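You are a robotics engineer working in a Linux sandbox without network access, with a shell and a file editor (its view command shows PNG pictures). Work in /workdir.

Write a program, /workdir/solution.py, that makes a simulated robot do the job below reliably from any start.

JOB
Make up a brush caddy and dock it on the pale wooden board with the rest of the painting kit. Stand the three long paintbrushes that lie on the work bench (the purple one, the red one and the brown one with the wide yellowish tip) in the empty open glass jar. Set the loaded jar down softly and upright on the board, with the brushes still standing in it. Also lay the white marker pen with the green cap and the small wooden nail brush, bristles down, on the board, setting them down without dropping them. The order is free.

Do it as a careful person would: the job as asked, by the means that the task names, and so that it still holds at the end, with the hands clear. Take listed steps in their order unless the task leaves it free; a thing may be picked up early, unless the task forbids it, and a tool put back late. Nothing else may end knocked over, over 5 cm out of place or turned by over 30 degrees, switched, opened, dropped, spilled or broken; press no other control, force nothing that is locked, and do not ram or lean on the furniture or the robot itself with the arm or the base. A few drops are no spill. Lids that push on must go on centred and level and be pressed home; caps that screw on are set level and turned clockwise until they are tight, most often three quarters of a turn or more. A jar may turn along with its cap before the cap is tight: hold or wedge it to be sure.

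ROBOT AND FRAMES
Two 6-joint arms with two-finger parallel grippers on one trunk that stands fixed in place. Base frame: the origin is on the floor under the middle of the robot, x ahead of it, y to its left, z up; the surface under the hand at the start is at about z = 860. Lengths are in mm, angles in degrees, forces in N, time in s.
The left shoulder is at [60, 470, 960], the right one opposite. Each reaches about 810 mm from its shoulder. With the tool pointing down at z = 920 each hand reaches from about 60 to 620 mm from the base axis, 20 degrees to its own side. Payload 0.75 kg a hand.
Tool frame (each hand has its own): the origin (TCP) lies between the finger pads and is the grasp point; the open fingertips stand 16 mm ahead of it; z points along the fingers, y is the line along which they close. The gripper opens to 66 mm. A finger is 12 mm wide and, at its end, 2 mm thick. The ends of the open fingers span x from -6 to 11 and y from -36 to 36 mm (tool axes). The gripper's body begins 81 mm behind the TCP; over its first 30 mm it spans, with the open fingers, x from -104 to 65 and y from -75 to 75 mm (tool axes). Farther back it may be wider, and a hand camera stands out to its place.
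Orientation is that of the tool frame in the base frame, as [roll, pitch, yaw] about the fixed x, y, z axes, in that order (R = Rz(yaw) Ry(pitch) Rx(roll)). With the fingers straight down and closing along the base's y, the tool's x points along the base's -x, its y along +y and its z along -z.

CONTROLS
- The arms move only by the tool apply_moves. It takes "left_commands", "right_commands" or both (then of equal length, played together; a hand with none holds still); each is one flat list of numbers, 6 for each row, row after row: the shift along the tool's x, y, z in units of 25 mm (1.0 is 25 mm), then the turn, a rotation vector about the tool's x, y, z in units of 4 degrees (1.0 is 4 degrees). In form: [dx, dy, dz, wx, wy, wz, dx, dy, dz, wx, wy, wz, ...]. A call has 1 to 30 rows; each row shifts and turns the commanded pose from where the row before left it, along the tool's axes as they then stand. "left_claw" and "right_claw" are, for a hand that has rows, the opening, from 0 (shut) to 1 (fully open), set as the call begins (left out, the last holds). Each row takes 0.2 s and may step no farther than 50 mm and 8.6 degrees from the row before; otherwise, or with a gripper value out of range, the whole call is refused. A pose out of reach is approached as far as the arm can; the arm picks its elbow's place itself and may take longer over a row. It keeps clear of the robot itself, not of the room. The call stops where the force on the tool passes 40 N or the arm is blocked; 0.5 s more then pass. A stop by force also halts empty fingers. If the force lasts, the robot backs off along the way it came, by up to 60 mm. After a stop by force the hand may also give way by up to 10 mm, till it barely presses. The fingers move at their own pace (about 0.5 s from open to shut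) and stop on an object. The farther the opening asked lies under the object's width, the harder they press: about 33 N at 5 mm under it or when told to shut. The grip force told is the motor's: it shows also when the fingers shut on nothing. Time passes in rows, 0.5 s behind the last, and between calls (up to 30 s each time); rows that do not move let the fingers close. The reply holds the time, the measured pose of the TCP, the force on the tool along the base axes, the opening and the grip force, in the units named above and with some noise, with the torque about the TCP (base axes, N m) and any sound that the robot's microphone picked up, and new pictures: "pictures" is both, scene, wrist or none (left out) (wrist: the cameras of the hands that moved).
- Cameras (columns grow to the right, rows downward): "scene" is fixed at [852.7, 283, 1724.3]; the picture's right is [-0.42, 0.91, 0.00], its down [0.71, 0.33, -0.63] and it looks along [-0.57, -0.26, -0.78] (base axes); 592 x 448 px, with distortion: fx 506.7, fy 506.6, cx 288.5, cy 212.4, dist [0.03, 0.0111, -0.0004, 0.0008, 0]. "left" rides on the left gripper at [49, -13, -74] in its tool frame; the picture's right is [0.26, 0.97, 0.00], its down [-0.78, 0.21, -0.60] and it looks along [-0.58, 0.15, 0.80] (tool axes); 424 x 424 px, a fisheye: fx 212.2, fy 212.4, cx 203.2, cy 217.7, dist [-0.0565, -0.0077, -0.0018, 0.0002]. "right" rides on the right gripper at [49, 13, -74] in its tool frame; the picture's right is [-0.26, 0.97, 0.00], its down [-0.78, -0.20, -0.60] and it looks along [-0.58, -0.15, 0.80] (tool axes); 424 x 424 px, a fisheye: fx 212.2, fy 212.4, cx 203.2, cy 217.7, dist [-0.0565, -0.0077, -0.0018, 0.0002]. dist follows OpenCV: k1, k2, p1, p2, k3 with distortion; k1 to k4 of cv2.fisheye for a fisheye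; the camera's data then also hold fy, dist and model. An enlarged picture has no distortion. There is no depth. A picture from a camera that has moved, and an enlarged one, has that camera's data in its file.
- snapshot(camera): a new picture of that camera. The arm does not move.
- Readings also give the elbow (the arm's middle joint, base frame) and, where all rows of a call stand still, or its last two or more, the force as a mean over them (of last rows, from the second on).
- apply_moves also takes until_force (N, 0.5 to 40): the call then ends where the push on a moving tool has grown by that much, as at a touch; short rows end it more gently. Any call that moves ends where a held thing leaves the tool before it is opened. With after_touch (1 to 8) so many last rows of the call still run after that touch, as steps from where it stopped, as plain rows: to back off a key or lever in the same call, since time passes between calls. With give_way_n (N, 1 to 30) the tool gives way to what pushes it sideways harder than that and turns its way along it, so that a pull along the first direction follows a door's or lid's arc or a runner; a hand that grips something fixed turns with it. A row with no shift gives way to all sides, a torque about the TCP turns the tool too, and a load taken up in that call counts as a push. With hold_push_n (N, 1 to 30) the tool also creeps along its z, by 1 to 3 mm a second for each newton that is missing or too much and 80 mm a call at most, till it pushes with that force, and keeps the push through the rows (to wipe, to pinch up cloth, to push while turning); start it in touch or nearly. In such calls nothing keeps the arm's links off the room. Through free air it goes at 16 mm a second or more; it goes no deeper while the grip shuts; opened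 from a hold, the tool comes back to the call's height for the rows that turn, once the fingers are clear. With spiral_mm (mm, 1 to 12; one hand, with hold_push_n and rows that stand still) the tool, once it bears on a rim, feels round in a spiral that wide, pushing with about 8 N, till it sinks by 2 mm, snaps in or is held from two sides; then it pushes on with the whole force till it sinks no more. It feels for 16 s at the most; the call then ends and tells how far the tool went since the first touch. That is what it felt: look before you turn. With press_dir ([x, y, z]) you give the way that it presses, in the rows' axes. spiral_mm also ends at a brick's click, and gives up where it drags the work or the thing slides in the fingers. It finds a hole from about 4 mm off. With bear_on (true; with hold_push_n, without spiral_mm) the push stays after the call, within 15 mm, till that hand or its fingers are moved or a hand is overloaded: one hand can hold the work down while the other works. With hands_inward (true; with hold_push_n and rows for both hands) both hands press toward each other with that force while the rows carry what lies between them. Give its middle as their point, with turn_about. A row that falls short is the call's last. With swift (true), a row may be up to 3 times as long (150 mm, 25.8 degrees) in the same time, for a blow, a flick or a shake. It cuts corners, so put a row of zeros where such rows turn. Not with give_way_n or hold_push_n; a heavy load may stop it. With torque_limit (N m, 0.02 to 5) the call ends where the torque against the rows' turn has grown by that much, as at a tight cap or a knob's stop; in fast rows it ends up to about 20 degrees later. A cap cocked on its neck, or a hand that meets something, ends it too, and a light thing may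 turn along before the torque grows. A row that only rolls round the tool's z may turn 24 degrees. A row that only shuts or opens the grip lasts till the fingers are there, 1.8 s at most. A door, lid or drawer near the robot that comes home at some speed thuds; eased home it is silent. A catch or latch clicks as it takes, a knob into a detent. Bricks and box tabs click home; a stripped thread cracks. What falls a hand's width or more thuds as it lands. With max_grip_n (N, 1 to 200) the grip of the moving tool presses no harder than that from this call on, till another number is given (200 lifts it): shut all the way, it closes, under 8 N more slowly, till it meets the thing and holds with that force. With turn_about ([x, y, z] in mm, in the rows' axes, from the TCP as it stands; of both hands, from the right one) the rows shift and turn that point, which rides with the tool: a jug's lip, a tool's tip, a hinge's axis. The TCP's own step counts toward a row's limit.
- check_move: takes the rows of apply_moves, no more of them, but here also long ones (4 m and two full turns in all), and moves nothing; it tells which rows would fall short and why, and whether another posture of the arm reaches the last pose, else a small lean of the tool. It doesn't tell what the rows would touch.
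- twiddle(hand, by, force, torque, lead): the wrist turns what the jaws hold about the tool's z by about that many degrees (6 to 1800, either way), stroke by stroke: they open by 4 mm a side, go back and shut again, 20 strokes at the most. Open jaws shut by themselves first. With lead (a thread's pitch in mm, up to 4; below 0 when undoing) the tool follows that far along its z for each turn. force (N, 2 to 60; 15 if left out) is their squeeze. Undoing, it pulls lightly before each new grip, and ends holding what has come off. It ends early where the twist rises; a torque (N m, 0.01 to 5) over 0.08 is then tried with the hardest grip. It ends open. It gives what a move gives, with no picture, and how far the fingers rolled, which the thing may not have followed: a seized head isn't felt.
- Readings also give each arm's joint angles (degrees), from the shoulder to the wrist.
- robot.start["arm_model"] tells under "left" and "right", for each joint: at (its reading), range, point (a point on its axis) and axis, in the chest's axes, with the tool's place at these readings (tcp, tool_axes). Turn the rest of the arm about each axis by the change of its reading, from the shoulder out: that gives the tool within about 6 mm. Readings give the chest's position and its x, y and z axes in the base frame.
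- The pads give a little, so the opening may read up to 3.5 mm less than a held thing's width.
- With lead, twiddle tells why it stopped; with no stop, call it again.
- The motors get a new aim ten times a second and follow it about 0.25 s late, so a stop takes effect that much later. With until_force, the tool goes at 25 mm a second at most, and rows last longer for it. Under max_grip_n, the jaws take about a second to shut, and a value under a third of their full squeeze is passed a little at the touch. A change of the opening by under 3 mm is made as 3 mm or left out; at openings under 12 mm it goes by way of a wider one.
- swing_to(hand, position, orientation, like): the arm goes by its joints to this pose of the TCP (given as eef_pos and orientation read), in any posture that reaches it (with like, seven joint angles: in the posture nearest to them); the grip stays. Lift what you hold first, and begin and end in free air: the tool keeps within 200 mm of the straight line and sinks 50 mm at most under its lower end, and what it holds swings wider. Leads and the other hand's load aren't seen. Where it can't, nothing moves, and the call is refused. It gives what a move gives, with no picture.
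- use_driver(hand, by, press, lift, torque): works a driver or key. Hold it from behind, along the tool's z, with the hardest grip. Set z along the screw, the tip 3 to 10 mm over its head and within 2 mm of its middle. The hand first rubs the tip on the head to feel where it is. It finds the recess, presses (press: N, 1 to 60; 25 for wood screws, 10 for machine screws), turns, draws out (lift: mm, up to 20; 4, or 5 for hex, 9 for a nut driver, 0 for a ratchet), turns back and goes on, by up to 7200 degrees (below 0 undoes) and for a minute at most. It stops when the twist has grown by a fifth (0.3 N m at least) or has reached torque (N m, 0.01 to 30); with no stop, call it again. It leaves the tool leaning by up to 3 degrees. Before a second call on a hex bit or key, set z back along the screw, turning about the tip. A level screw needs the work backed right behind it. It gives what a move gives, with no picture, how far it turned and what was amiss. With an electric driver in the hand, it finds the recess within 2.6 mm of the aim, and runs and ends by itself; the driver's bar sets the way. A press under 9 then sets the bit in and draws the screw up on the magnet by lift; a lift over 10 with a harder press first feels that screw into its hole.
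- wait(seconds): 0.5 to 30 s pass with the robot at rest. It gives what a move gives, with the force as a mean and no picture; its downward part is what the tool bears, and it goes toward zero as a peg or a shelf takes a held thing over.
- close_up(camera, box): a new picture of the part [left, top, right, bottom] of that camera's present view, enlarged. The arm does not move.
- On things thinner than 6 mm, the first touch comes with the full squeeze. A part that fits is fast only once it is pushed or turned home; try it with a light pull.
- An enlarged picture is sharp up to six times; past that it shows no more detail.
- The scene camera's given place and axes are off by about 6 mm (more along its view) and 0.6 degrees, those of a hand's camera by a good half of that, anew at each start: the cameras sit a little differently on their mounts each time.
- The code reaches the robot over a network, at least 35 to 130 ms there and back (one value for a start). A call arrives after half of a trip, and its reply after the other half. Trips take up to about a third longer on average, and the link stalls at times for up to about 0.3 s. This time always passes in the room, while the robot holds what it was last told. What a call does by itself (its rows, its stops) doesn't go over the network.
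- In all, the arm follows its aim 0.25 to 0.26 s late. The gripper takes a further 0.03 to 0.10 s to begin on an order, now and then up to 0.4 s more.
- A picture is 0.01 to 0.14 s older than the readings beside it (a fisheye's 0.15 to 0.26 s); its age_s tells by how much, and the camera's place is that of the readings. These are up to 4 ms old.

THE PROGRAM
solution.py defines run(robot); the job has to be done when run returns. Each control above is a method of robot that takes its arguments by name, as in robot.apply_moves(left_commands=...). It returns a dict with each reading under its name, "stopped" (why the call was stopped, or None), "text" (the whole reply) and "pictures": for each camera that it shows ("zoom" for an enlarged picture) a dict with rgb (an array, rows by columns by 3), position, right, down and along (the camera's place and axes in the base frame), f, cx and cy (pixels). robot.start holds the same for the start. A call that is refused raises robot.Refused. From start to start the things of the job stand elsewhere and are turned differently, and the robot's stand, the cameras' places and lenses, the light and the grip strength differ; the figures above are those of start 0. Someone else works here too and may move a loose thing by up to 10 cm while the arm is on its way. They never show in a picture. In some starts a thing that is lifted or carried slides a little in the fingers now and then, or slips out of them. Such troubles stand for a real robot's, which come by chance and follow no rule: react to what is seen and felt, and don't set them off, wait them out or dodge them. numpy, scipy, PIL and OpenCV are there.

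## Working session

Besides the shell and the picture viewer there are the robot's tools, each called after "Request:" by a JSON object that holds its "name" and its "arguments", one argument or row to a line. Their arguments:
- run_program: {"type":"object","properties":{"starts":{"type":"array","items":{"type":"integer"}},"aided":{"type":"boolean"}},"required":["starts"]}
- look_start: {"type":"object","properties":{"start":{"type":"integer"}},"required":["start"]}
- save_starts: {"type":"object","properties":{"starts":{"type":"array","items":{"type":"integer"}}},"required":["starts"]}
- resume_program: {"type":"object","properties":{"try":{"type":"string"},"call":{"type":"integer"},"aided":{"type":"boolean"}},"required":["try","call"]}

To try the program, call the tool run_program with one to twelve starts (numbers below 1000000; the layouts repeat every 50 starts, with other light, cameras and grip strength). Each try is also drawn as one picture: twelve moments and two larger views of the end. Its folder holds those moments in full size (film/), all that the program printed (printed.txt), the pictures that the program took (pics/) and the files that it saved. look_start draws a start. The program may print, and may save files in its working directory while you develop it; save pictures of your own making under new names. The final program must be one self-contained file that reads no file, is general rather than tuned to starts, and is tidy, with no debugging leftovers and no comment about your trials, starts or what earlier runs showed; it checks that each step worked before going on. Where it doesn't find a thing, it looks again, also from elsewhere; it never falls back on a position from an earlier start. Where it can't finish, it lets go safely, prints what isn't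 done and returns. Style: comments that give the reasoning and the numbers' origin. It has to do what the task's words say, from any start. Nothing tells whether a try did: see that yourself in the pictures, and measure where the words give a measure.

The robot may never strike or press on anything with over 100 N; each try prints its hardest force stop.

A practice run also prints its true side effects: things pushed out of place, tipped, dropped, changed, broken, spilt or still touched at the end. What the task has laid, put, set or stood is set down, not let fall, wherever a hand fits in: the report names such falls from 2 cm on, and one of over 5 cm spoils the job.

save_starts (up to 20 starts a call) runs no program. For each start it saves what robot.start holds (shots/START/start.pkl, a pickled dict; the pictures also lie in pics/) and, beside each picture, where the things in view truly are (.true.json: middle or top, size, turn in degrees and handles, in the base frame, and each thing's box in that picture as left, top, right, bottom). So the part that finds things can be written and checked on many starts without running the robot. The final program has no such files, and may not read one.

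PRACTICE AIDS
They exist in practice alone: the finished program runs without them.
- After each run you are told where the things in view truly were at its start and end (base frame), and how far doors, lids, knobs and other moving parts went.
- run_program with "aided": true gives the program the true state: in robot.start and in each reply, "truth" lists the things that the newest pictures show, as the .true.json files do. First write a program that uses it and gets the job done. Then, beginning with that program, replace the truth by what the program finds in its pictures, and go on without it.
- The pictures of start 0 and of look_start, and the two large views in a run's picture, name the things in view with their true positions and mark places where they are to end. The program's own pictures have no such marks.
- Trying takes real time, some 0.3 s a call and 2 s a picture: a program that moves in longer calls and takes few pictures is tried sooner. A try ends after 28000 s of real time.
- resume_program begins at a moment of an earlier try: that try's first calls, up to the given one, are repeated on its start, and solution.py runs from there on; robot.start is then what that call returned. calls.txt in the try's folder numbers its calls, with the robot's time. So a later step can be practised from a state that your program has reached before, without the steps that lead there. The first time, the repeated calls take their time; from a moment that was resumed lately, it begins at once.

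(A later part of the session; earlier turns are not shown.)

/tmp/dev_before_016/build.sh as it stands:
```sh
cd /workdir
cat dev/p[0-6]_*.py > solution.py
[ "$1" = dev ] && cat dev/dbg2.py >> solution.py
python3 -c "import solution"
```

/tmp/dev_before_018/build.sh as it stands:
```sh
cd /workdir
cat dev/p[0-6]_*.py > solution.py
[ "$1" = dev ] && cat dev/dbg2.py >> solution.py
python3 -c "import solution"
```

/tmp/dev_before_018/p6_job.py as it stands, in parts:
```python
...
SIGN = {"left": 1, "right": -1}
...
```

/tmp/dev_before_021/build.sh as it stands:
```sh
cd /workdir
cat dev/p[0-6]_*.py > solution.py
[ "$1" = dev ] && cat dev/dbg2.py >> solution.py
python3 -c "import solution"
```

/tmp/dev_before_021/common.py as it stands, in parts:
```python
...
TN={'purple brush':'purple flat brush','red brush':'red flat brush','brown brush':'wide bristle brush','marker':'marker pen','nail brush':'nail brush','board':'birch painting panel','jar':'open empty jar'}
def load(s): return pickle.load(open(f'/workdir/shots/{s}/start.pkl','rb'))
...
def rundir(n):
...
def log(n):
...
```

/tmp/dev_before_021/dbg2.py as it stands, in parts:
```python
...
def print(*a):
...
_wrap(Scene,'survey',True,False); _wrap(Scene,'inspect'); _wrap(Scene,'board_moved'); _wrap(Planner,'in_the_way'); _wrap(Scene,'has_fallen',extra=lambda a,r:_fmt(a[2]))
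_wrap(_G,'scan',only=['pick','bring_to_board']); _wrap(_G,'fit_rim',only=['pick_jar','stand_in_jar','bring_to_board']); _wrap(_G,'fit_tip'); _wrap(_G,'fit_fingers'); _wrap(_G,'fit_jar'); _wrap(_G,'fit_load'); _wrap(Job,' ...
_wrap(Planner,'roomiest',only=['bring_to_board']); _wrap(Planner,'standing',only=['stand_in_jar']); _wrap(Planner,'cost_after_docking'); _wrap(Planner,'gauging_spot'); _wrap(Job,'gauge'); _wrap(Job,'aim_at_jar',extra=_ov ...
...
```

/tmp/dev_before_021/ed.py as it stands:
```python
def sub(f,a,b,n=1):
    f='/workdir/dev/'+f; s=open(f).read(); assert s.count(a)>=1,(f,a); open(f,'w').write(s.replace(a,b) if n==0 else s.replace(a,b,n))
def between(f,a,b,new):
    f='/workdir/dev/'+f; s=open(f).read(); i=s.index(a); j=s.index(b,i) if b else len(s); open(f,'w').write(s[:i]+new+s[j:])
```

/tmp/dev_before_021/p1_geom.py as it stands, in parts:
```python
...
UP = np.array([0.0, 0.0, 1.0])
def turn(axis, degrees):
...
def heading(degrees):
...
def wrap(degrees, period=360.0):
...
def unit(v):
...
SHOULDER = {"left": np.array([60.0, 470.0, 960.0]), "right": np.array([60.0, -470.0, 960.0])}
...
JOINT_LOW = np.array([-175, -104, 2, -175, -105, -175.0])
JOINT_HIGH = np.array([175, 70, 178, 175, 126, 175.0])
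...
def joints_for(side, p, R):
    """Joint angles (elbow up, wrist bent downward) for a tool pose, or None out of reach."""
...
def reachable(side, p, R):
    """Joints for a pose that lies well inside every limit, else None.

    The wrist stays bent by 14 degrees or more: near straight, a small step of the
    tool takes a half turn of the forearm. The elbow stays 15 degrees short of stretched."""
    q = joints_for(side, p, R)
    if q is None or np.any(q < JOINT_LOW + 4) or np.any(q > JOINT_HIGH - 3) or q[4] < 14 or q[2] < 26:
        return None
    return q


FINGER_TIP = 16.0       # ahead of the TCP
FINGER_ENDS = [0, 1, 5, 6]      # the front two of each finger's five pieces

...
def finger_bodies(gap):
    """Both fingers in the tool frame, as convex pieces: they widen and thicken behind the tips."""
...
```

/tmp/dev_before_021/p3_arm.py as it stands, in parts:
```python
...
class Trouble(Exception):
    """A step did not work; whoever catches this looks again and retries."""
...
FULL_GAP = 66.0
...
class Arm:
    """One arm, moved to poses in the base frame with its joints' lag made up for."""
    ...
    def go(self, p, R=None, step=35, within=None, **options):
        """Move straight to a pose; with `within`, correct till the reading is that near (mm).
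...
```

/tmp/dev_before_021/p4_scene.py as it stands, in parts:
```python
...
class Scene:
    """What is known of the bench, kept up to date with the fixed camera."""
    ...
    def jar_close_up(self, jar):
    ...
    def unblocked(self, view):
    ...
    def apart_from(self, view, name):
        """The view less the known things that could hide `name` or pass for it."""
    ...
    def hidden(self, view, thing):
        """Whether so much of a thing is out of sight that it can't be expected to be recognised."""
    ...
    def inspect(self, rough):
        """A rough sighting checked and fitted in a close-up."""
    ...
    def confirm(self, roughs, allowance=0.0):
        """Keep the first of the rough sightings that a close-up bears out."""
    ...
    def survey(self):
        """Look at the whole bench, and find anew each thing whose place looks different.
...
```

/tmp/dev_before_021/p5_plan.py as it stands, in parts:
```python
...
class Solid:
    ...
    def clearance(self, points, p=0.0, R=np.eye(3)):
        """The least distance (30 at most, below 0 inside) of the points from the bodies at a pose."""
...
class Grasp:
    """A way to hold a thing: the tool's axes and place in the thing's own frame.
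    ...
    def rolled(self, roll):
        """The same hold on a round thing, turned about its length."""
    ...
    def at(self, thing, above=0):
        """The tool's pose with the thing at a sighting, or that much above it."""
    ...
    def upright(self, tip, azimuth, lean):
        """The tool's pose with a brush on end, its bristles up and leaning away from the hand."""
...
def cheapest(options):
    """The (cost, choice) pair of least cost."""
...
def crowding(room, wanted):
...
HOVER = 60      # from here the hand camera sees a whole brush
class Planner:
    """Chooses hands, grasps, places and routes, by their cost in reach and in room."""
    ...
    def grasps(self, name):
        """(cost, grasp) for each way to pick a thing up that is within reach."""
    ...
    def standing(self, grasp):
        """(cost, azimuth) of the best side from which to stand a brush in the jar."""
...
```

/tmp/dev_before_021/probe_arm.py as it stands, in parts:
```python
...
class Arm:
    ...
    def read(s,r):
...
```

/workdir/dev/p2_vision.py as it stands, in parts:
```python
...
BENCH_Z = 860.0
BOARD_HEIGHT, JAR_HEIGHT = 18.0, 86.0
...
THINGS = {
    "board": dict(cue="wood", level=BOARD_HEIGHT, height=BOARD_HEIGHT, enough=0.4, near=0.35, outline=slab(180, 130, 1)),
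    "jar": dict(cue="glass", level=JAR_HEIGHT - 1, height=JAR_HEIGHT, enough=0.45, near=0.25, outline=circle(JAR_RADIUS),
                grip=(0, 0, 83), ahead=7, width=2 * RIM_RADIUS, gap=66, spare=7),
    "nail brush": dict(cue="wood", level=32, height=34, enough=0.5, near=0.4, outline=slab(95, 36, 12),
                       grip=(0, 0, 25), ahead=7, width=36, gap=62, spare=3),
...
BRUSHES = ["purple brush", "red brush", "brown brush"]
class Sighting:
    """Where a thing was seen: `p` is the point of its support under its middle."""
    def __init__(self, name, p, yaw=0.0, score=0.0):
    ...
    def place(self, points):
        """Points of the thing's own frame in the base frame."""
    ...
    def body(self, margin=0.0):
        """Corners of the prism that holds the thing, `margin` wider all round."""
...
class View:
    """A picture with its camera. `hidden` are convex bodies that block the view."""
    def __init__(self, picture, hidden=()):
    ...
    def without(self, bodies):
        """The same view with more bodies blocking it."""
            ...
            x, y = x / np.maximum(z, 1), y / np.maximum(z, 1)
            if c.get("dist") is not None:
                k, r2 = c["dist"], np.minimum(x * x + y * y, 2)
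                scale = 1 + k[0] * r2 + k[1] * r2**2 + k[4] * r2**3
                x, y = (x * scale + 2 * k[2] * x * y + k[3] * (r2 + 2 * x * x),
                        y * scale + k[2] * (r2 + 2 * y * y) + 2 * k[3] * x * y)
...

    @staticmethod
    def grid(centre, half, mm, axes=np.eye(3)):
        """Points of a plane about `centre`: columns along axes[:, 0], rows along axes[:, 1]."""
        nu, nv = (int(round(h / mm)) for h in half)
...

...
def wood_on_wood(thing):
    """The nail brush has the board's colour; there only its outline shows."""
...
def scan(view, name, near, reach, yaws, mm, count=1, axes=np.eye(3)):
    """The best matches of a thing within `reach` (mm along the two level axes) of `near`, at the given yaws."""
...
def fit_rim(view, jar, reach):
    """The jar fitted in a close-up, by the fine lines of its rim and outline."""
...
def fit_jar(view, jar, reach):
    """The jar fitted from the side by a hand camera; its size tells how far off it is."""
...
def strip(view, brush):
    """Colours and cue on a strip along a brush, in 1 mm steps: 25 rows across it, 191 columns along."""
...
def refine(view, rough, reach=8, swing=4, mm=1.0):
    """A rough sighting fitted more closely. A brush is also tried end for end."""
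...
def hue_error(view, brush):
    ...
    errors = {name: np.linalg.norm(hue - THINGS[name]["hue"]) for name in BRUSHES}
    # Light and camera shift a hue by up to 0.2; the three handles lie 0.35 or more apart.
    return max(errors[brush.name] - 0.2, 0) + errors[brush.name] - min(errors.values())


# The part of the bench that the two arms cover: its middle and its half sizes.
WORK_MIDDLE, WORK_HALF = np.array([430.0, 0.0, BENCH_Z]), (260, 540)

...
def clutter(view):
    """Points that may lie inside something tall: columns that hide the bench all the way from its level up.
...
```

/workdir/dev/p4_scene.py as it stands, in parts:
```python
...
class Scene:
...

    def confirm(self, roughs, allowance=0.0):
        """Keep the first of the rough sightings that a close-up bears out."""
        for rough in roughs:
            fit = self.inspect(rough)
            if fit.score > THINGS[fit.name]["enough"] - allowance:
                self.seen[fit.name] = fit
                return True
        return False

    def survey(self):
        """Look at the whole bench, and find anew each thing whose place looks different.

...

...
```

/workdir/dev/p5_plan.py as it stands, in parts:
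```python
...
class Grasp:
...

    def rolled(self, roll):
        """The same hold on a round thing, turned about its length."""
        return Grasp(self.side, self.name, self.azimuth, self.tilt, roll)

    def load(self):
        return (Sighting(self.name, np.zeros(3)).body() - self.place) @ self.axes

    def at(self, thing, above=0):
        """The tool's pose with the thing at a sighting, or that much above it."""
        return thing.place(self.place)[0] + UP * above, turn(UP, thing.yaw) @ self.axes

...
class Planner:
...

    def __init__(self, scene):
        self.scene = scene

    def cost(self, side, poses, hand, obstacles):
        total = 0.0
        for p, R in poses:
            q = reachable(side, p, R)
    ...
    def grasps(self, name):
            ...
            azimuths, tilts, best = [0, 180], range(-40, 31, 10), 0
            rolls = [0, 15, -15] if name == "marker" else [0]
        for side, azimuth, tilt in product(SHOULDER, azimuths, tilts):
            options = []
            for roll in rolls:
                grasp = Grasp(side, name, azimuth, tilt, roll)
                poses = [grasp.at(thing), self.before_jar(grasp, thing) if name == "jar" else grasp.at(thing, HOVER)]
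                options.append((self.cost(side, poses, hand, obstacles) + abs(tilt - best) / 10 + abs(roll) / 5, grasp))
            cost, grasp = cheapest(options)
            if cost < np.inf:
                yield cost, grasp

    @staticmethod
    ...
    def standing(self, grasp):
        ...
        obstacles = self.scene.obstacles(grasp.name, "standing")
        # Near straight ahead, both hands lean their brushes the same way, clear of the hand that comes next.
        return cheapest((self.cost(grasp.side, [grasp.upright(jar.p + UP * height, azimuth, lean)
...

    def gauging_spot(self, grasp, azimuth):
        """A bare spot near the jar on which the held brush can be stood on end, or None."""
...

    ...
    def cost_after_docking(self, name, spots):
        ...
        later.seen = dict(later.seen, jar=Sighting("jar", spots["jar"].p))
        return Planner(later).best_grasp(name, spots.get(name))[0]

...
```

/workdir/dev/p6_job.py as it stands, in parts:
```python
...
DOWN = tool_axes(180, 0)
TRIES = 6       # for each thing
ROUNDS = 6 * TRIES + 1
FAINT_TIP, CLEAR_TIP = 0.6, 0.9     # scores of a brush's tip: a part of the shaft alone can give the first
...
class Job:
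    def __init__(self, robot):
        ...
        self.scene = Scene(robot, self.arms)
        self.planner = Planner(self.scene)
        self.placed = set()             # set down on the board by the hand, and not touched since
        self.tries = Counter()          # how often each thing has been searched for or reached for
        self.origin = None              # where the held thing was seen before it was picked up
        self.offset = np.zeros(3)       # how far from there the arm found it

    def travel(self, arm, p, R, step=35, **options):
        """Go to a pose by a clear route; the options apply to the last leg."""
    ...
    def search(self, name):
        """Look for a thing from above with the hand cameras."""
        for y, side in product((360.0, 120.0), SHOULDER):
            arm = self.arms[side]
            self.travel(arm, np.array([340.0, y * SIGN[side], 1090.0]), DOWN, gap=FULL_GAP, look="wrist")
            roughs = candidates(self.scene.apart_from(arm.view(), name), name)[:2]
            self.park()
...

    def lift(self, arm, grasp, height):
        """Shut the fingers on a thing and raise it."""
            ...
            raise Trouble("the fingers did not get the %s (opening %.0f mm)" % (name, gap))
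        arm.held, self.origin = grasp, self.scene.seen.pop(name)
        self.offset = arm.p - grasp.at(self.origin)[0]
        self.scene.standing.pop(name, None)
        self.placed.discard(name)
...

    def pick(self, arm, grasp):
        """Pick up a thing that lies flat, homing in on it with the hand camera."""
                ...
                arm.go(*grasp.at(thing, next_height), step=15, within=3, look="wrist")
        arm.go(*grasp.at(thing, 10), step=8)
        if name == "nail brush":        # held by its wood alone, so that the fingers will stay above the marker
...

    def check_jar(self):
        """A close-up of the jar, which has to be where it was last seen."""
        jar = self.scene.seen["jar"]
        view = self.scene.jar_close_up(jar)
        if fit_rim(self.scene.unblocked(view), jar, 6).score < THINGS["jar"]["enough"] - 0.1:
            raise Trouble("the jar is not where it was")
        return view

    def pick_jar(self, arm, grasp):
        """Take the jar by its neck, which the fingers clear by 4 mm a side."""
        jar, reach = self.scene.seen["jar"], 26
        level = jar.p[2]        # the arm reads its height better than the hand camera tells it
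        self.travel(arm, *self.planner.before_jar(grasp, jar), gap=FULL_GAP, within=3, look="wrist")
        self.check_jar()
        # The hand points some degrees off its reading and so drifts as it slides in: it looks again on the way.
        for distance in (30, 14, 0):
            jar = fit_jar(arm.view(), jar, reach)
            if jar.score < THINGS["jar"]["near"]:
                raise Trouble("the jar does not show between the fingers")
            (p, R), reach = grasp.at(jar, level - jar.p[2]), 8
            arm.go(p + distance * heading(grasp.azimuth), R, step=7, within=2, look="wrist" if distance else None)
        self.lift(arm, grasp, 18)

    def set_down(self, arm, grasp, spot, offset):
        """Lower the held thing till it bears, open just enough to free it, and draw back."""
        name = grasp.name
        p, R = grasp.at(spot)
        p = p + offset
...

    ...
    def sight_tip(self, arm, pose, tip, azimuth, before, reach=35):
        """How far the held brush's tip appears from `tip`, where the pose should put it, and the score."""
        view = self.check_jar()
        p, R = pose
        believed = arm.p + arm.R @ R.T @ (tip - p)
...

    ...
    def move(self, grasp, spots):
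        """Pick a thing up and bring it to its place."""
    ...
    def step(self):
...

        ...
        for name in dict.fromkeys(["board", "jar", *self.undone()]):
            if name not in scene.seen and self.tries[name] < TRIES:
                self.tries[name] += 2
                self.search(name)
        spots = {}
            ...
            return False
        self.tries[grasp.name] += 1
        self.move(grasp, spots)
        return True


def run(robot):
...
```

```bash
cd /workdir && grep -vE "in_the_way|has_fallen|board_moved|roomiest|standing ->|gauging" runs/030_start63/trace.txt | cut -c1-140 | awk 'NR>3' | grep -E "inspect -> <(purple|red|brown|jar)|Looking|pick |fit_rim|search|~|scan -> <(purple|red|brown)" | head -48; grep -B4 "cannot get" runs/030_start663/trace.txt | cut -c1-130
```

```text
  13 inspect -> <jar [551.   67.8 860. ] y0 s0.63 err [-1.   8.8] 0> 
  16 inspect -> <purple brush [418.  413.5 860. ] y334 s0.66 err [-172.   210.5] -31> 
  17 inspect -> <red brush [594. 217. 860.] y6 s0.41 err [ 169. -180.] -149> 
  18 inspect -> <red brush [ 495.5 -176.   860. ] y287 s0.21 err [  70.5 -573. ] 132> 
  19 inspect -> <red brush [ 682. -119.  860.] y346 s0.12 err [ 257. -516.] -169> 
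  20 inspect -> <red brush [622.5 284.5 860. ] y355 s0.09 err [ 197.5 -112.5] -160> 
  21 inspect -> <brown brush [ 495. -178.  860.] y286 s1.00 err [ 0. 16.] 0> 
22 search  red brush
  24 inspect -> <red brush [412.5 422.  860. ] y519 s-0.74 err [-12.5  25. ] 4> 
  25 inspect -> <red brush [561. 446. 860.] y454 s-0.36 err [136.  49.] -61> 
  28 inspect -> <red brush [355.5  -2.  860. ] y93 s-0.69 err [ -69.5 -399. ] -62> 
  29 inspect -> <red brush [ 493.  -224.5  860. ] y499 s-0.95 err [  68.  -621.5] -16> 
  32 inspect -> <red brush [423.  401.5 860. ] y335 s-0.77 err [-2.   4.5] -180> 
  33 inspect -> <red brush [594.  217.5 860. ] y7 s0.38 err [ 169.  -179.5] -148> 
  36 inspect -> <red brush [ 509. -204.  860.] y470 s-0.75 err [  84. -601.] -45> 
  37 inspect -> <red brush [ 197.5 -376.5  860. ] y272 s-0.46 err [-227.5 -773.5] 117> 
38 pick   <left marker az0 t0 r0>
  62 inspect -> <red brush [594. 217. 860.] y6 s0.41 err [ 169. -180.] -149> 
  63 inspect -> <red brush [ 682. -119.  860.] y346 s0.10 err [ 257. -516.] -169> 
  64 inspect -> <red brush [622.5 284.5 860. ] y355 s0.09 err [ 197.5 -112.5] -160> 
  65 inspect -> <red brush [ 198.  -418.5  860. ] y88 s-0.20 err [-227.  -815.5] -67> 
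66 search  red brush
  68 inspect -> <red brush [423.5 401.5 860. ] y695 s-0.76 err [-1.5  4.5] -180> 
  69 inspect -> <red brush [560.5 448.5 860. ] y454 s-0.37 err [135.5  51.5] -61> 
  72 inspect -> <red brush [349.   2. 860.] y93 s-0.79 err [ -76. -395.] -62> 
  73 inspect -> <red brush [ 469.5 -213.   860. ] y311 s-0.83 err [  44.5 -610. ] 156> 
  76 inspect -> <red brush [424. 401. 860.] y335 s-0.77 err [-1.  4.] -180> 
  77 inspect -> <red brush [594.  217.5 860. ] y7 s0.38 err [ 169.  -179.5] -148> 
  80 inspect -> <red brush [396. 339. 860.] y168 s-1.00 err [-29. -58.] 13> 
  81 inspect -> <red brush [ 199.  -370.5  860. ] y272 s-0.45 err [-226.  -767.5] 117> 
83 pick   <left purple brush az180 t15 r0>
  83 scan -> <purple brush [419.9 399.2 860. ] y338 s0.60 err [-170.1  196.2] -27> 
   ~84 red flat brush by [23. 89.  0.] to [448.0, 486.0, 865.0] yaw 155.0 158.0 tilt 0
  84 scan -> <purple brush [466.2 353.6 860. ] y335 s0.13 err [-123.8  150.6] -30> 
Looking again: the purple brush is not where it was
  88 inspect -> <purple brush [420.  399.5 860. ] y342 s-1.00 err [-170.   196.5] -23> 
  89 inspect -> <purple brush [589.5 217.  860. ] y6 s0.96 err [-0.5 14. ] 1> 
  90 inspect -> <red brush [ 682. -119.  860.] y346 s0.10 err [ 234. -605.] -172> 
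  91 inspect -> <red brush [709.5  52.5 860. ] y180 s0.28 err [ 261.5 -433.5] 22> 
  92 inspect -> <red brush [623. 284. 860.] y355 s0.07 err [ 175. -202.] -163> 
  93 inspect -> <red brush [ 198.  -420.5  860. ] y88 s-0.20 err [-250.  -906.5] -70> 
94 search  red brush
  96 inspect -> <red brush [447.5 495.  860. ] y158 s-0.74 err [-0.5  9. ] 0> 
  97 inspect -> <red brush [560.5 448.5 860. ] y454 s-0.38 err [112.5 -37.5] -64> 
98 pick   <right nail brush az0 t-40 r0>
Looking again: the right hand cannot get to [ 392. -251.  900.]
  109 fit_rim -> <jar [551.   70.6 860. ] y0 s0.07 err [-1.  11.6] 0> 
Looking again: the jar is not where it was
  70 cost_after_docking -> 80.55 
71 pick   <right nail brush az0 t-40 r0>
  72 scan -> <nail brush [ 389.4 -251.   860. ] y26 s0.85 err [ 5.4 -7. ] 3> 
  74 scan -> <nail brush [ 388.5 -251.4  860. ] y27 s0.76 err [ 4.5 -7.4] 4> 
Looking again: the right hand cannot get to [ 393. -249.  890.]
--
  139 cost_after_docking -> 83.41 
140 pick   <right nail brush az0 t-40 r0>
  141 scan -> <nail brush [ 389.4 -251.   860. ] y27 s0.88 err [ 5.4 -7. ] 4> 
  142 scan -> <nail brush [ 390.8 -251.4  860. ] y27 s0.70 err [ 6.8 -7.4] 4> 
Looking again: the right hand cannot get to [ 395. -249.  900.]
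--
  146 in_the_way -> None 
  146 cost_after_docking -> 83.41 
147 pick   <right nail brush az0 t-40 r0>
  148 scan -> <nail brush [ 389.4 -251.   860. ] y28 s0.87 err [ 5.4 -7. ] 5> 
Looking again: the right hand cannot get to [ 393. -249.  912.]
```

```bash
cd /workdir && python3 dev/logsheet.py 3 30.63:16,109,117,96,83,95; grep -A12 "^98 pick" runs/030_start63/trace.txt | cut -c1-150 | head -14
```

```text
98 pick   <right nail brush az0 t-40 r0>
  99 scan -> <nail brush [ 388.6 -251.5  860. ] y26 s0.87 err [ 4.6 -7.5] 4> 
  100 scan -> <nail brush [ 388.2 -252.8  860. ] y28 s0.81 err [ 4.2 -8.8] 6> 
Looking again: the right hand cannot get to [ 392. -251.  900.]
104 survey 
  104 in_the_way -> None 
  104 cost_after_docking -> 0.00 
105 pick_jar   <left jar az110 t-45 r0>
  109 fit_rim -> <jar [551.   70.6 860. ] y0 s0.07 err [-1.  11.6] 0> 
Looking again: the jar is not where it was
113 survey 
  113 in_the_way -> None 
  113 cost_after_docking -> 0.00 
```

View /workdir/view/a.png

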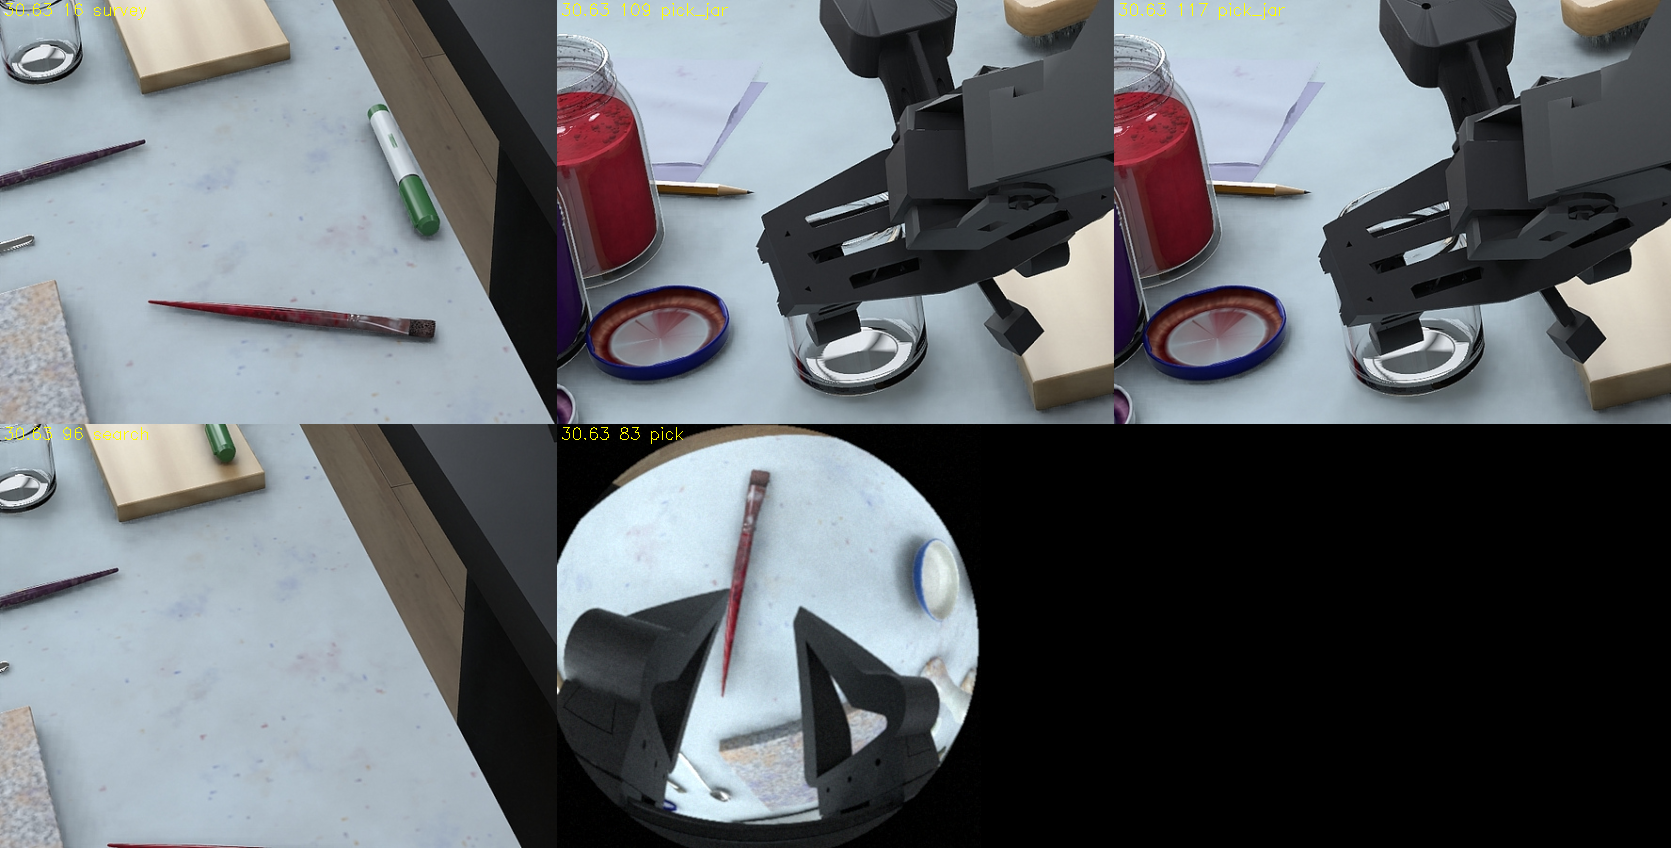

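```bash
cd /workdir && sed -n '/^15[0-9] survey/,$p' runs/030_start63/trace.txt | grep -E "^[0-9]+ (stand_in|search|pick)|Looking|Not|<red brush|hidden" | grep -v has_fallen | cut -c1-130 | head -20; cat > /tmp/v9.py <<'EOF'
exec(open('/workdir/dev/common.py').read())
g=Grasp('right','nail brush',0,-40)
for p,y in (((382.5,-231.5),23),((388.5,-251.4),27)):
    for h in (60,22,0):
        print(joints_for('right',*g.at(Sighting('nail brush',[*p,860],y),h)))
L=log('30.663')
for i in (72,74): print(L[i][1]['right_joint angles'])
EOF
python3 /tmp/v9.py
```

```text
159 stand_in_jar   <right brown brush az180 t-5 r0>
160 pick   <right brown brush az180 t-5 r0>
190 pick   <right nail brush az0 t-40 r0>
Looking again: the right hand cannot get to [ 393. -250.  912.]
196 stand_in_jar   <left purple brush az180 t-10 r-20>
197 pick   <left purple brush az180 t-10 r-20>
227 pick   <right nail brush az0 t-40 r0>
Not in place: red brush, jar
[  33.14   39.11   60.78    7.47  119.46 -168.51]
[  33.14   41.13   64.56    7.1   113.71 -169.33]
[  33.14   42.64   66.16    6.94  110.62 -169.74]
[  31.97   38.05   62.68    3.65  119.11 -174.41]
[  31.97   40.14   66.36    3.48  113.35 -174.81]
[  31.97   41.69   67.93    3.4   110.24 -175.01]
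[32.5, 41.5, 0.0, 58.3, 7.4, 120.7, -168.7]
[31.7, 40.2, 0.0, 65.9, 3.9, 113.6, -174.3]
```

```bash
cd /workdir && cat > /tmp/e15.py <<'EOF'
import sys; sys.path.insert(0,'/workdir/dev')
from ed import *
# joint margins and skewed grasps
between('p1_geom.py','''    The wrist stays bent by 14''','''FINGER_TIP =''','''    The wrist stays bent by 14 degrees or more: near straight, a small step of the
    tool takes a half turn of the forearm. The elbow stays 15 degrees short of stretched.
    The last joint keeps 10 degrees in hand for what the hand camera may correct."""
    q = joints_for(side, p, R)
    if q is None or np.any(q < JOINT_LOW + 4) or np.any(q > JOINT_HIGH - 3) or q[4] < 14 or q[2] < 26 or abs(q[5]) > 165:
        return None
    return q


''')
between('p5_plan.py','    def rolled(self, roll):','    def load(self):','''    def rolled(self, roll):
        """The hold once the fingers have shut, which turns a long thing square to them; a round one may be rolled."""
        azimuth = self.azimuth if self.name == "jar" else 180 * round(self.azimuth / 180)
        return Grasp(self.side, self.name, azimuth, self.tilt, roll)

    def resembles(self, other):
        return ((self.side, self.name) == (other.side, other.name)
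                and max(abs(wrap(self.azimuth - other.azimuth)), abs(self.tilt - other.tilt)) <= 10)

''')
sub('p5_plan.py','''    def __init__(self, scene):
        self.scene = scene

    def cost(self, side, poses, hand, obstacles):
        total = 0.0
''','''    def __init__(self, scene, failed):
        self.scene, self.failed = scene, failed

    def cost(self, side, poses, hand, obstacles):
        total = 0.0
''')
between('p5_plan.py','''        for side, azimuth, tilt in product(SHOULDER, azimuths, tilts):''','''    @staticmethod
    def before_jar''','''        def rated(side, azimuth, tilt, roll):
            grasp = Grasp(side, name, azimuth, tilt, roll)
            above = self.before_jar(grasp, thing) if name == "jar" else grasp.at(thing, HOVER)
            cost = self.cost(side, [grasp.at(thing), above], hand, obstacles) + abs(tilt - best) / 10 + abs(roll) / 5
            if name == "jar":
                cost += self.blinding(hand, above)
            return cost + 3 * sum(map(grasp.resembles, self.failed)), grasp

        for side, azimuth, tilt in product(SHOULDER, azimuths, tilts):
            # The last joint can't turn all the way round; where it would have to, the hand comes askew.
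            for skew in [0] if name == "jar" else (0, 16, -16):
                cost, grasp = cheapest(rated(side, azimuth + skew, tilt, roll) for roll in rolls)
                if cost < np.inf:
                    yield cost + abs(skew) / 4, grasp
                    break

    def blinding(self, hand, pose):
        """The cost of a hand that hides the jar's mouth from the fixed camera."""
        mouth = self.scene.seen["jar"].p + UP * JAR_HEIGHT
        sight = mouth + np.outer(np.arange(40, 400, 15), unit(self.scene.overview.position - mouth))
        return min(crowding(hand.clearance(sight, *pose), 30) / 4, 8)

''')
sub('p5_plan.py','''            rolls = [0, 15, -15] if name == "marker" else [0]
        def rated''','''            rolls = [0, 15, -15] if name == "marker" else [0]

        def rated''')
between('p5_plan.py','''        # Near straight ahead, both hands lean''','''    def gauging_spot''','''        options = []
        for azimuth in range(-70, 71, 10):
            poses = [grasp.upright(jar.p + UP * height, azimuth, lean) for height, lean in ((JAR_HEIGHT + 30, 5), (11, 16))]
            # Near straight ahead, both hands lean their brushes the same way, clear of the hand that comes next.
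            cost = self.cost(grasp.side, poses, hand, obstacles) + abs(azimuth) / 25
            options.append((cost + (self.blinding(hand, poses[0]) if cost < np.inf else 0), azimuth))
        return cheapest(options)

''')
sub('p5_plan.py','return Planner(later).best_grasp','return Planner(later, self.failed).best_grasp')
sub('p6_job.py','''        self.planner = Planner(self.scene)
''','''        self.failed = []                # grasps with which something went wrong
        self.planner = Planner(self.scene, self.failed)
''')
sub('p6_job.py','''        self.tries[grasp.name] += 1
        self.move(grasp, spots)
''','''        self.tries[grasp.name] += 1
        self.failed.append(grasp)       # till it has worked
        self.move(grasp, spots)
        self.failed.pop()
''')
sub('p6_job.py','''        arm.held, self.origin = grasp, self.scene.seen.pop(name)
        self.offset = arm.p - grasp.at(self.origin)[0]
''','''        arm.held, self.origin = grasp.rolled(grasp.roll), self.scene.seen.pop(name)
        self.origin.yaw += grasp.azimuth - arm.held.azimuth
        self.offset = arm.p - arm.held.at(self.origin)[0]
''')
# identity and best-of confirmation
sub('p2_vision.py','''    # Light and camera shift a hue by up to 0.2; the three handles lie 0.35 or more apart.
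    return max(errors[brush.name] - 0.2, 0) + errors[brush.name] - min(errors.values())
''','''    # Light and camera shift a hue by up to 0.2; the three handles lie 0.35 or more apart.
    # Taking one of them for another does no harm, as they are much alike in shape, so that counts half.
    least = min(errors.values())
    return max(least - 0.2, 0) + (errors[brush.name] - least) / 2
''')
between('p4_scene.py','    def confirm(','    def survey(','''    def confirm(self, roughs, allowance=0.0):
        """Keep the one of the rough sightings that a close-up bears out best, if any."""
        best = None
        for rough in roughs:
            if best is None or rough.score > best.score - 0.1:
                fit = self.inspect(rough)
                if fit.score > (best.score if best else THINGS[fit.name]["enough"] - allowance):
                    best = self.seen[fit.name] = fit
        return best is not None

''')
EOF
python3 /tmp/e15.py; sh dev/build.sh dev; cat > /tmp/v10.py <<'EOF'
exec(open('/workdir/dev/common.py').read())
L=log('30.63'); i=[k for k,(t,r) in enumerate(L) if t=='survey' and 'scene' in (r.get('pictures') or {})][-1]
class R: start=L[0][1]
arms={s:Arm(R,s) for s in SHOULDER}
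for a in arms.values(): a.read(L[i-1][1])
sc=Scene(R,arms); v=sc.unblocked(View(L[i][1]['pictures']['scene']))
sc.seen={'jar':Sighting('jar',[552,59,860]),'red brush':Sighting('red brush',[447.5,495,860],158),'board':Sighting('board',[417,34,860],94)}
sc.clutter=clutter(sc.apart_from(v,None).without([t.body(8) for t in sc.seen.values()]))
c=sc.clutter; print(c[np.linalg.norm(c[:,:2]-[447,495],axis=1)<120].shape)
P=Planner(sc,[]); t=time.time()
G=sorted(P.grasps('red brush'),key=lambda o:o[0]); print(time.time()-t,[(round(c),g.side,g.azimuth,g.tilt,g.roll,P.standing(g)) for c,g in G[:5]])
EOF
python3 /tmp/v10.py; grep -n "scan\|red brush" runs/030_start63/trace.txt | sed -n '/^[0-9]*:94 search/,+6p' | cut -c1-150
```

```text
(0, 3)
0.049164533615112305 [(0, 'left', 180, 15, 0, (np.float64(0.03289291710711882), 0)), (0, 'left', 180, 10, 0, (np.float64(0.0), 0)), (0, 'left', 180, 20, 0, (np.float64(0.4), -10)), (1, 'left', 180, 5, 0, (np.float64(0.0), 0)), (1, 'left', 180, 25, 0, (np.float64(0.8), -20))]
71:94 search  red brush
72:  96 inspect -> <red brush [447.5 495.  860. ] y158 s-0.74 err [-0.5  9. ] 0> 
73:  97 inspect -> <red brush [560.5 448.5 860. ] y454 s-0.38 err [112.5 -37.5] -64> 
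77:  99 scan -> <nail brush [ 388.6 -251.5  860. ] y26 s0.87 err [ 4.6 -7.5] 4> 
78:  100 scan -> <nail brush [ 388.2 -252.8  860. ] y28 s0.81 err [ 4.2 -8.8] 6> 
121:  160 scan -> <brown brush [ 504.2 -206.6  860. ] y287 s0.82 err [  9.2 -12.6] 1> 
122:  162 scan -> <brown brush [ 500.5 -204.6  860. ] y288 s0.70 err [  5.5 -10.6] 2> 
```

```bash
cd /workdir && cat > /tmp/v11.py <<'EOF'
exec(open('/workdir/dev/common.py').read())
from multiprocessing import Pool
import re
cv2.setNumThreads(1)
def one(d):
    L=log(d); out=[]; T={}
    tr=open(rundir(d)+'/trace.txt').read()
    looks={int(m[1]):(m[2],np.array(m[3].split(),float),float(m[4]),float(m[5])) for m in re.finditer(r'pick  .*\n(?:   ~.*\n)*  (\d+) scan -> <(\w+ brush) \[(.*?)\] y(\S+) s(\S+)',tr) if m[2]!='nail brush'}
    for i,(tag,r) in enumerate(L):
        for t in r.get('truth') or []: T[t['name']]=t
        if i in looks and looks[i][3]>0.5:
            n,p0,y0,s0=looks[i]; t=T[TN[n]]; (c,p),=r['pictures'].items()
            P=np.array(r[c+'_eef_pos']); R=Rotation.from_euler('xyz',r[c+'_orientation'],degrees=True).as_matrix()
            v=View(p,[P+b@R.T for b in finger_bodies(r[c+'_finger_gap'])])
            sc=[]
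            for flip in (0,180):
                f=scan(v,n,p0,(40,8),y0+flip+np.arange(-3,4),1,axes=turn(UP,y0))[0]; cue=strip(v,f)[1]
                sc.append((f.score,0.4*(cue[:,-30:].mean()-cue[:,:30].mean())))
            out.append((d,i,n,round(wrap(y0-t['yaw'])),sc[0][0]-sc[1][0],sum(sc[0])-sum(sc[1])))
    return out
D=['%d.%s'%(n,d.split('start')[1]) for n in (21,22,23,30) for d in glob.glob('runs/%03d_*'%n)]
with Pool(2) as p: R=[x for o in p.map(one,D) for x in o]
print(len(R),np.percentile([r[-1] for r in R],[5,25,50]))
for r in sorted(R,key=lambda r:r[-1])[:8]: print(r[:4],np.array(r[4:]))
EOF
python3 /tmp/v11.py
```

```text
121 [0.21 0.28 0.38]
('30.107', 131, 'purple brush', 178) [-0.18 -0.32]
('30.63', 83, 'purple brush', -27) [-0.11 -0.28]
('23.1270', 95, 'purple brush', -2) [0.05 0.05]
('23.1068', 130, 'purple brush', -4) [0.15 0.14]
('22.5', 96, 'purple brush', -1) [0.1  0.19]
('23.561', 63, 'purple brush', -1) [0.08 0.2 ]
('22.12', 95, 'purple brush', 3) [0.15 0.21]
('22.4', 43, 'purple brush', 7) [0.08 0.21]
```

```bash
cd /workdir && cat > /tmp/e16.py <<'EOF'
import sys; sys.path.insert(0,'/workdir/dev')
from ed import *
between('p6_job.py','    def pick(self, arm, grasp):','        arm.go(*grasp.at(thing, 10), step=8)','''    def home_in(self, arm, thing, reach):
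        """A flat thing fitted anew in the hand camera's picture."""
        name, view = thing.name, arm.view()
        fit = scan(view, name, thing.p, reach, thing.yaw + np.arange(-8, 9), 1, axes=turn(UP, thing.yaw))[0]
        if fit.score < THINGS[name]["near"] or np.linalg.norm(fit.p - self.scene.seen[name].p) > 40:
            if not wood_on_wood(thing):
                del self.scene.seen[name]
            raise Trouble("the %s is not where it was" % name)
        return fit

    def pick(self, arm, grasp):
        """Pick up a thing that lies flat, homing in on it with the hand camera."""
        name, kind = grasp.name, THINGS[grasp.name]
        thing = self.scene.seen[name]
        self.travel(arm, *grasp.at(thing, HOVER), gap=kind["gap"], look="wrist")
        # The arm errs by up to 30 mm. The search goes farther along the thing, and all round a faint
        # one, so that a thing that has been moved is not taken for a partial match at its old place.
        thing = self.home_in(arm, thing, 60 if wood_on_wood(thing) else (60, 25))
        if name in BRUSHES:             # with one end hidden from the fixed camera, it may have been taken end for end
            whole = refine(arm.view(), thing, reach=25, swing=2)
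            if abs(wrap(whole.yaw - thing.yaw)) > 90:
                self.scene.seen[name] = whole
                raise Trouble("the %s lies the other way round" % name)
        arm.go(*grasp.at(thing, 22), step=15, within=3, look="wrist")
        thing = self.home_in(arm, thing, 10 if wood_on_wood(thing) else (60, 25))
''')
between('p6_job.py','    def check_jar(self):','    def set_down(','''    def check_jar(self):
        """A close-up of the jar, and whether the jar shows in it; if it does, it has to be where it was last seen."""
        jar = self.scene.seen["jar"]
        view = self.scene.jar_close_up(jar)
        clear = self.scene.unblocked(view)
        shows = not self.scene.hidden(clear, jar)
        if shows and fit_rim(clear, jar, 6).score < THINGS["jar"]["enough"] - 0.1:
            raise Trouble("the jar is not where it was")
        return view, shows

    def pick_jar(self, arm, grasp):
        """Take the jar by its neck, which the fingers clear by 4 mm a side."""
        jar, reach = self.scene.seen["jar"], 26
        level = jar.p[2]        # the arm reads its height better than the hand camera tells it
        self.travel(arm, *self.planner.before_jar(grasp, jar), gap=FULL_GAP, within=3, look="wrist")
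        # Without the fixed camera's word, the first match has to be better than any chance one.
        needed = THINGS["jar"]["near"] if self.check_jar()[1] else 0.36
        # The hand points some degrees off its reading and so drifts as it slides in: it looks again on the way.
        for distance in (30, 14, 0):
            jar = fit_jar(arm.view(), jar, reach)
            if jar.score < needed:
                raise Trouble("the jar does not show between the fingers")
            (p, R), reach, needed = grasp.at(jar, level - jar.p[2]), 8, THINGS["jar"]["near"]
            arm.go(p + distance * heading(grasp.azimuth), R, step=7, within=2, look="wrist" if distance else None)
        self.lift(arm, grasp, 18)

''')
sub('p6_job.py','        view = self.check_jar()\n','        view = self.check_jar()[0]\n')
sub('p6_job.py','''        self.tries = Counter()          # how often each thing has been searched for or reached for
''','''        self.tries = Counter()          # how often each thing has been reached for
        self.searches = Counter()       # and searched for
''')
sub('p6_job.py','''            if name not in scene.seen and self.tries[name] < TRIES:
                self.tries[name] += 2
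''','''            if name not in scene.seen and self.searches[name] < SEARCHES:
                self.searches[name] += 1
''')
sub('p6_job.py','TRIES = 6       # for each thing\n','TRIES, SEARCHES = 6, 4      # for each thing\n')
sub('p6_job.py','''        for y, side in product((360.0, 120.0), SHOULDER):
            arm = self.arms[side]
            self.travel(arm, np.array([340.0, y * SIGN[side], 1090.0]), DOWN, gap=FULL_GAP, look="wrist")
''','''        x = 340.0 if self.searches[name] % 2 else 420.0
        for y, side in product((380.0, 140.0), SHOULDER):
            arm = self.arms[side]
            self.travel(arm, np.array([x, y * SIGN[side], 1090.0]), DOWN, gap=FULL_GAP, look="wrist")
''')
sub('p2_vision.py','WORK_HALF = np.array([430.0, 0.0, BENCH_Z]), (260, 540)','WORK_HALF = np.array([450.0, 0.0, BENCH_Z]), (280, 560)')
EOF
python3 /tmp/e16.py; sh dev/build.sh dev; sed -i "s/_wrap(_G,'scan',only=\['pick','bring_to_board'\])/_wrap(Job,'home_in'); _wrap(_G,'scan',only=['bring_to_board']); _wrap(_G,'refine',only=['pick'])/" dev/dbg2.py; sh dev/build.sh dev; python3 - <<'EOF'
exec(open('/workdir/dev/common.py').read())
for x in (340,420):
  for y in (380,140): print(reachable('left',np.array([x,y,1090.]),DOWN))
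EOF
```

```text
[-17.82 -12.22  97.65   0.    94.58 -17.82]
[-49.69  15.56  63.5    0.   100.94 -49.69]
[-14.04   2.48  81.26   0.    96.26 -14.04]
[-42.51  31.36  38.19   0.   110.45 -42.51]
```

```bash
cd /workdir && sed -i 's/x = 340.0 if self.searches\[name\] % 2 else 420.0/x = 320.0 if self.searches[name] % 2 else 390.0/' dev/p6_job.py && sh dev/build.sh dev && cp -r dev /tmp/dev_before_031
```

```text
(no output)
```

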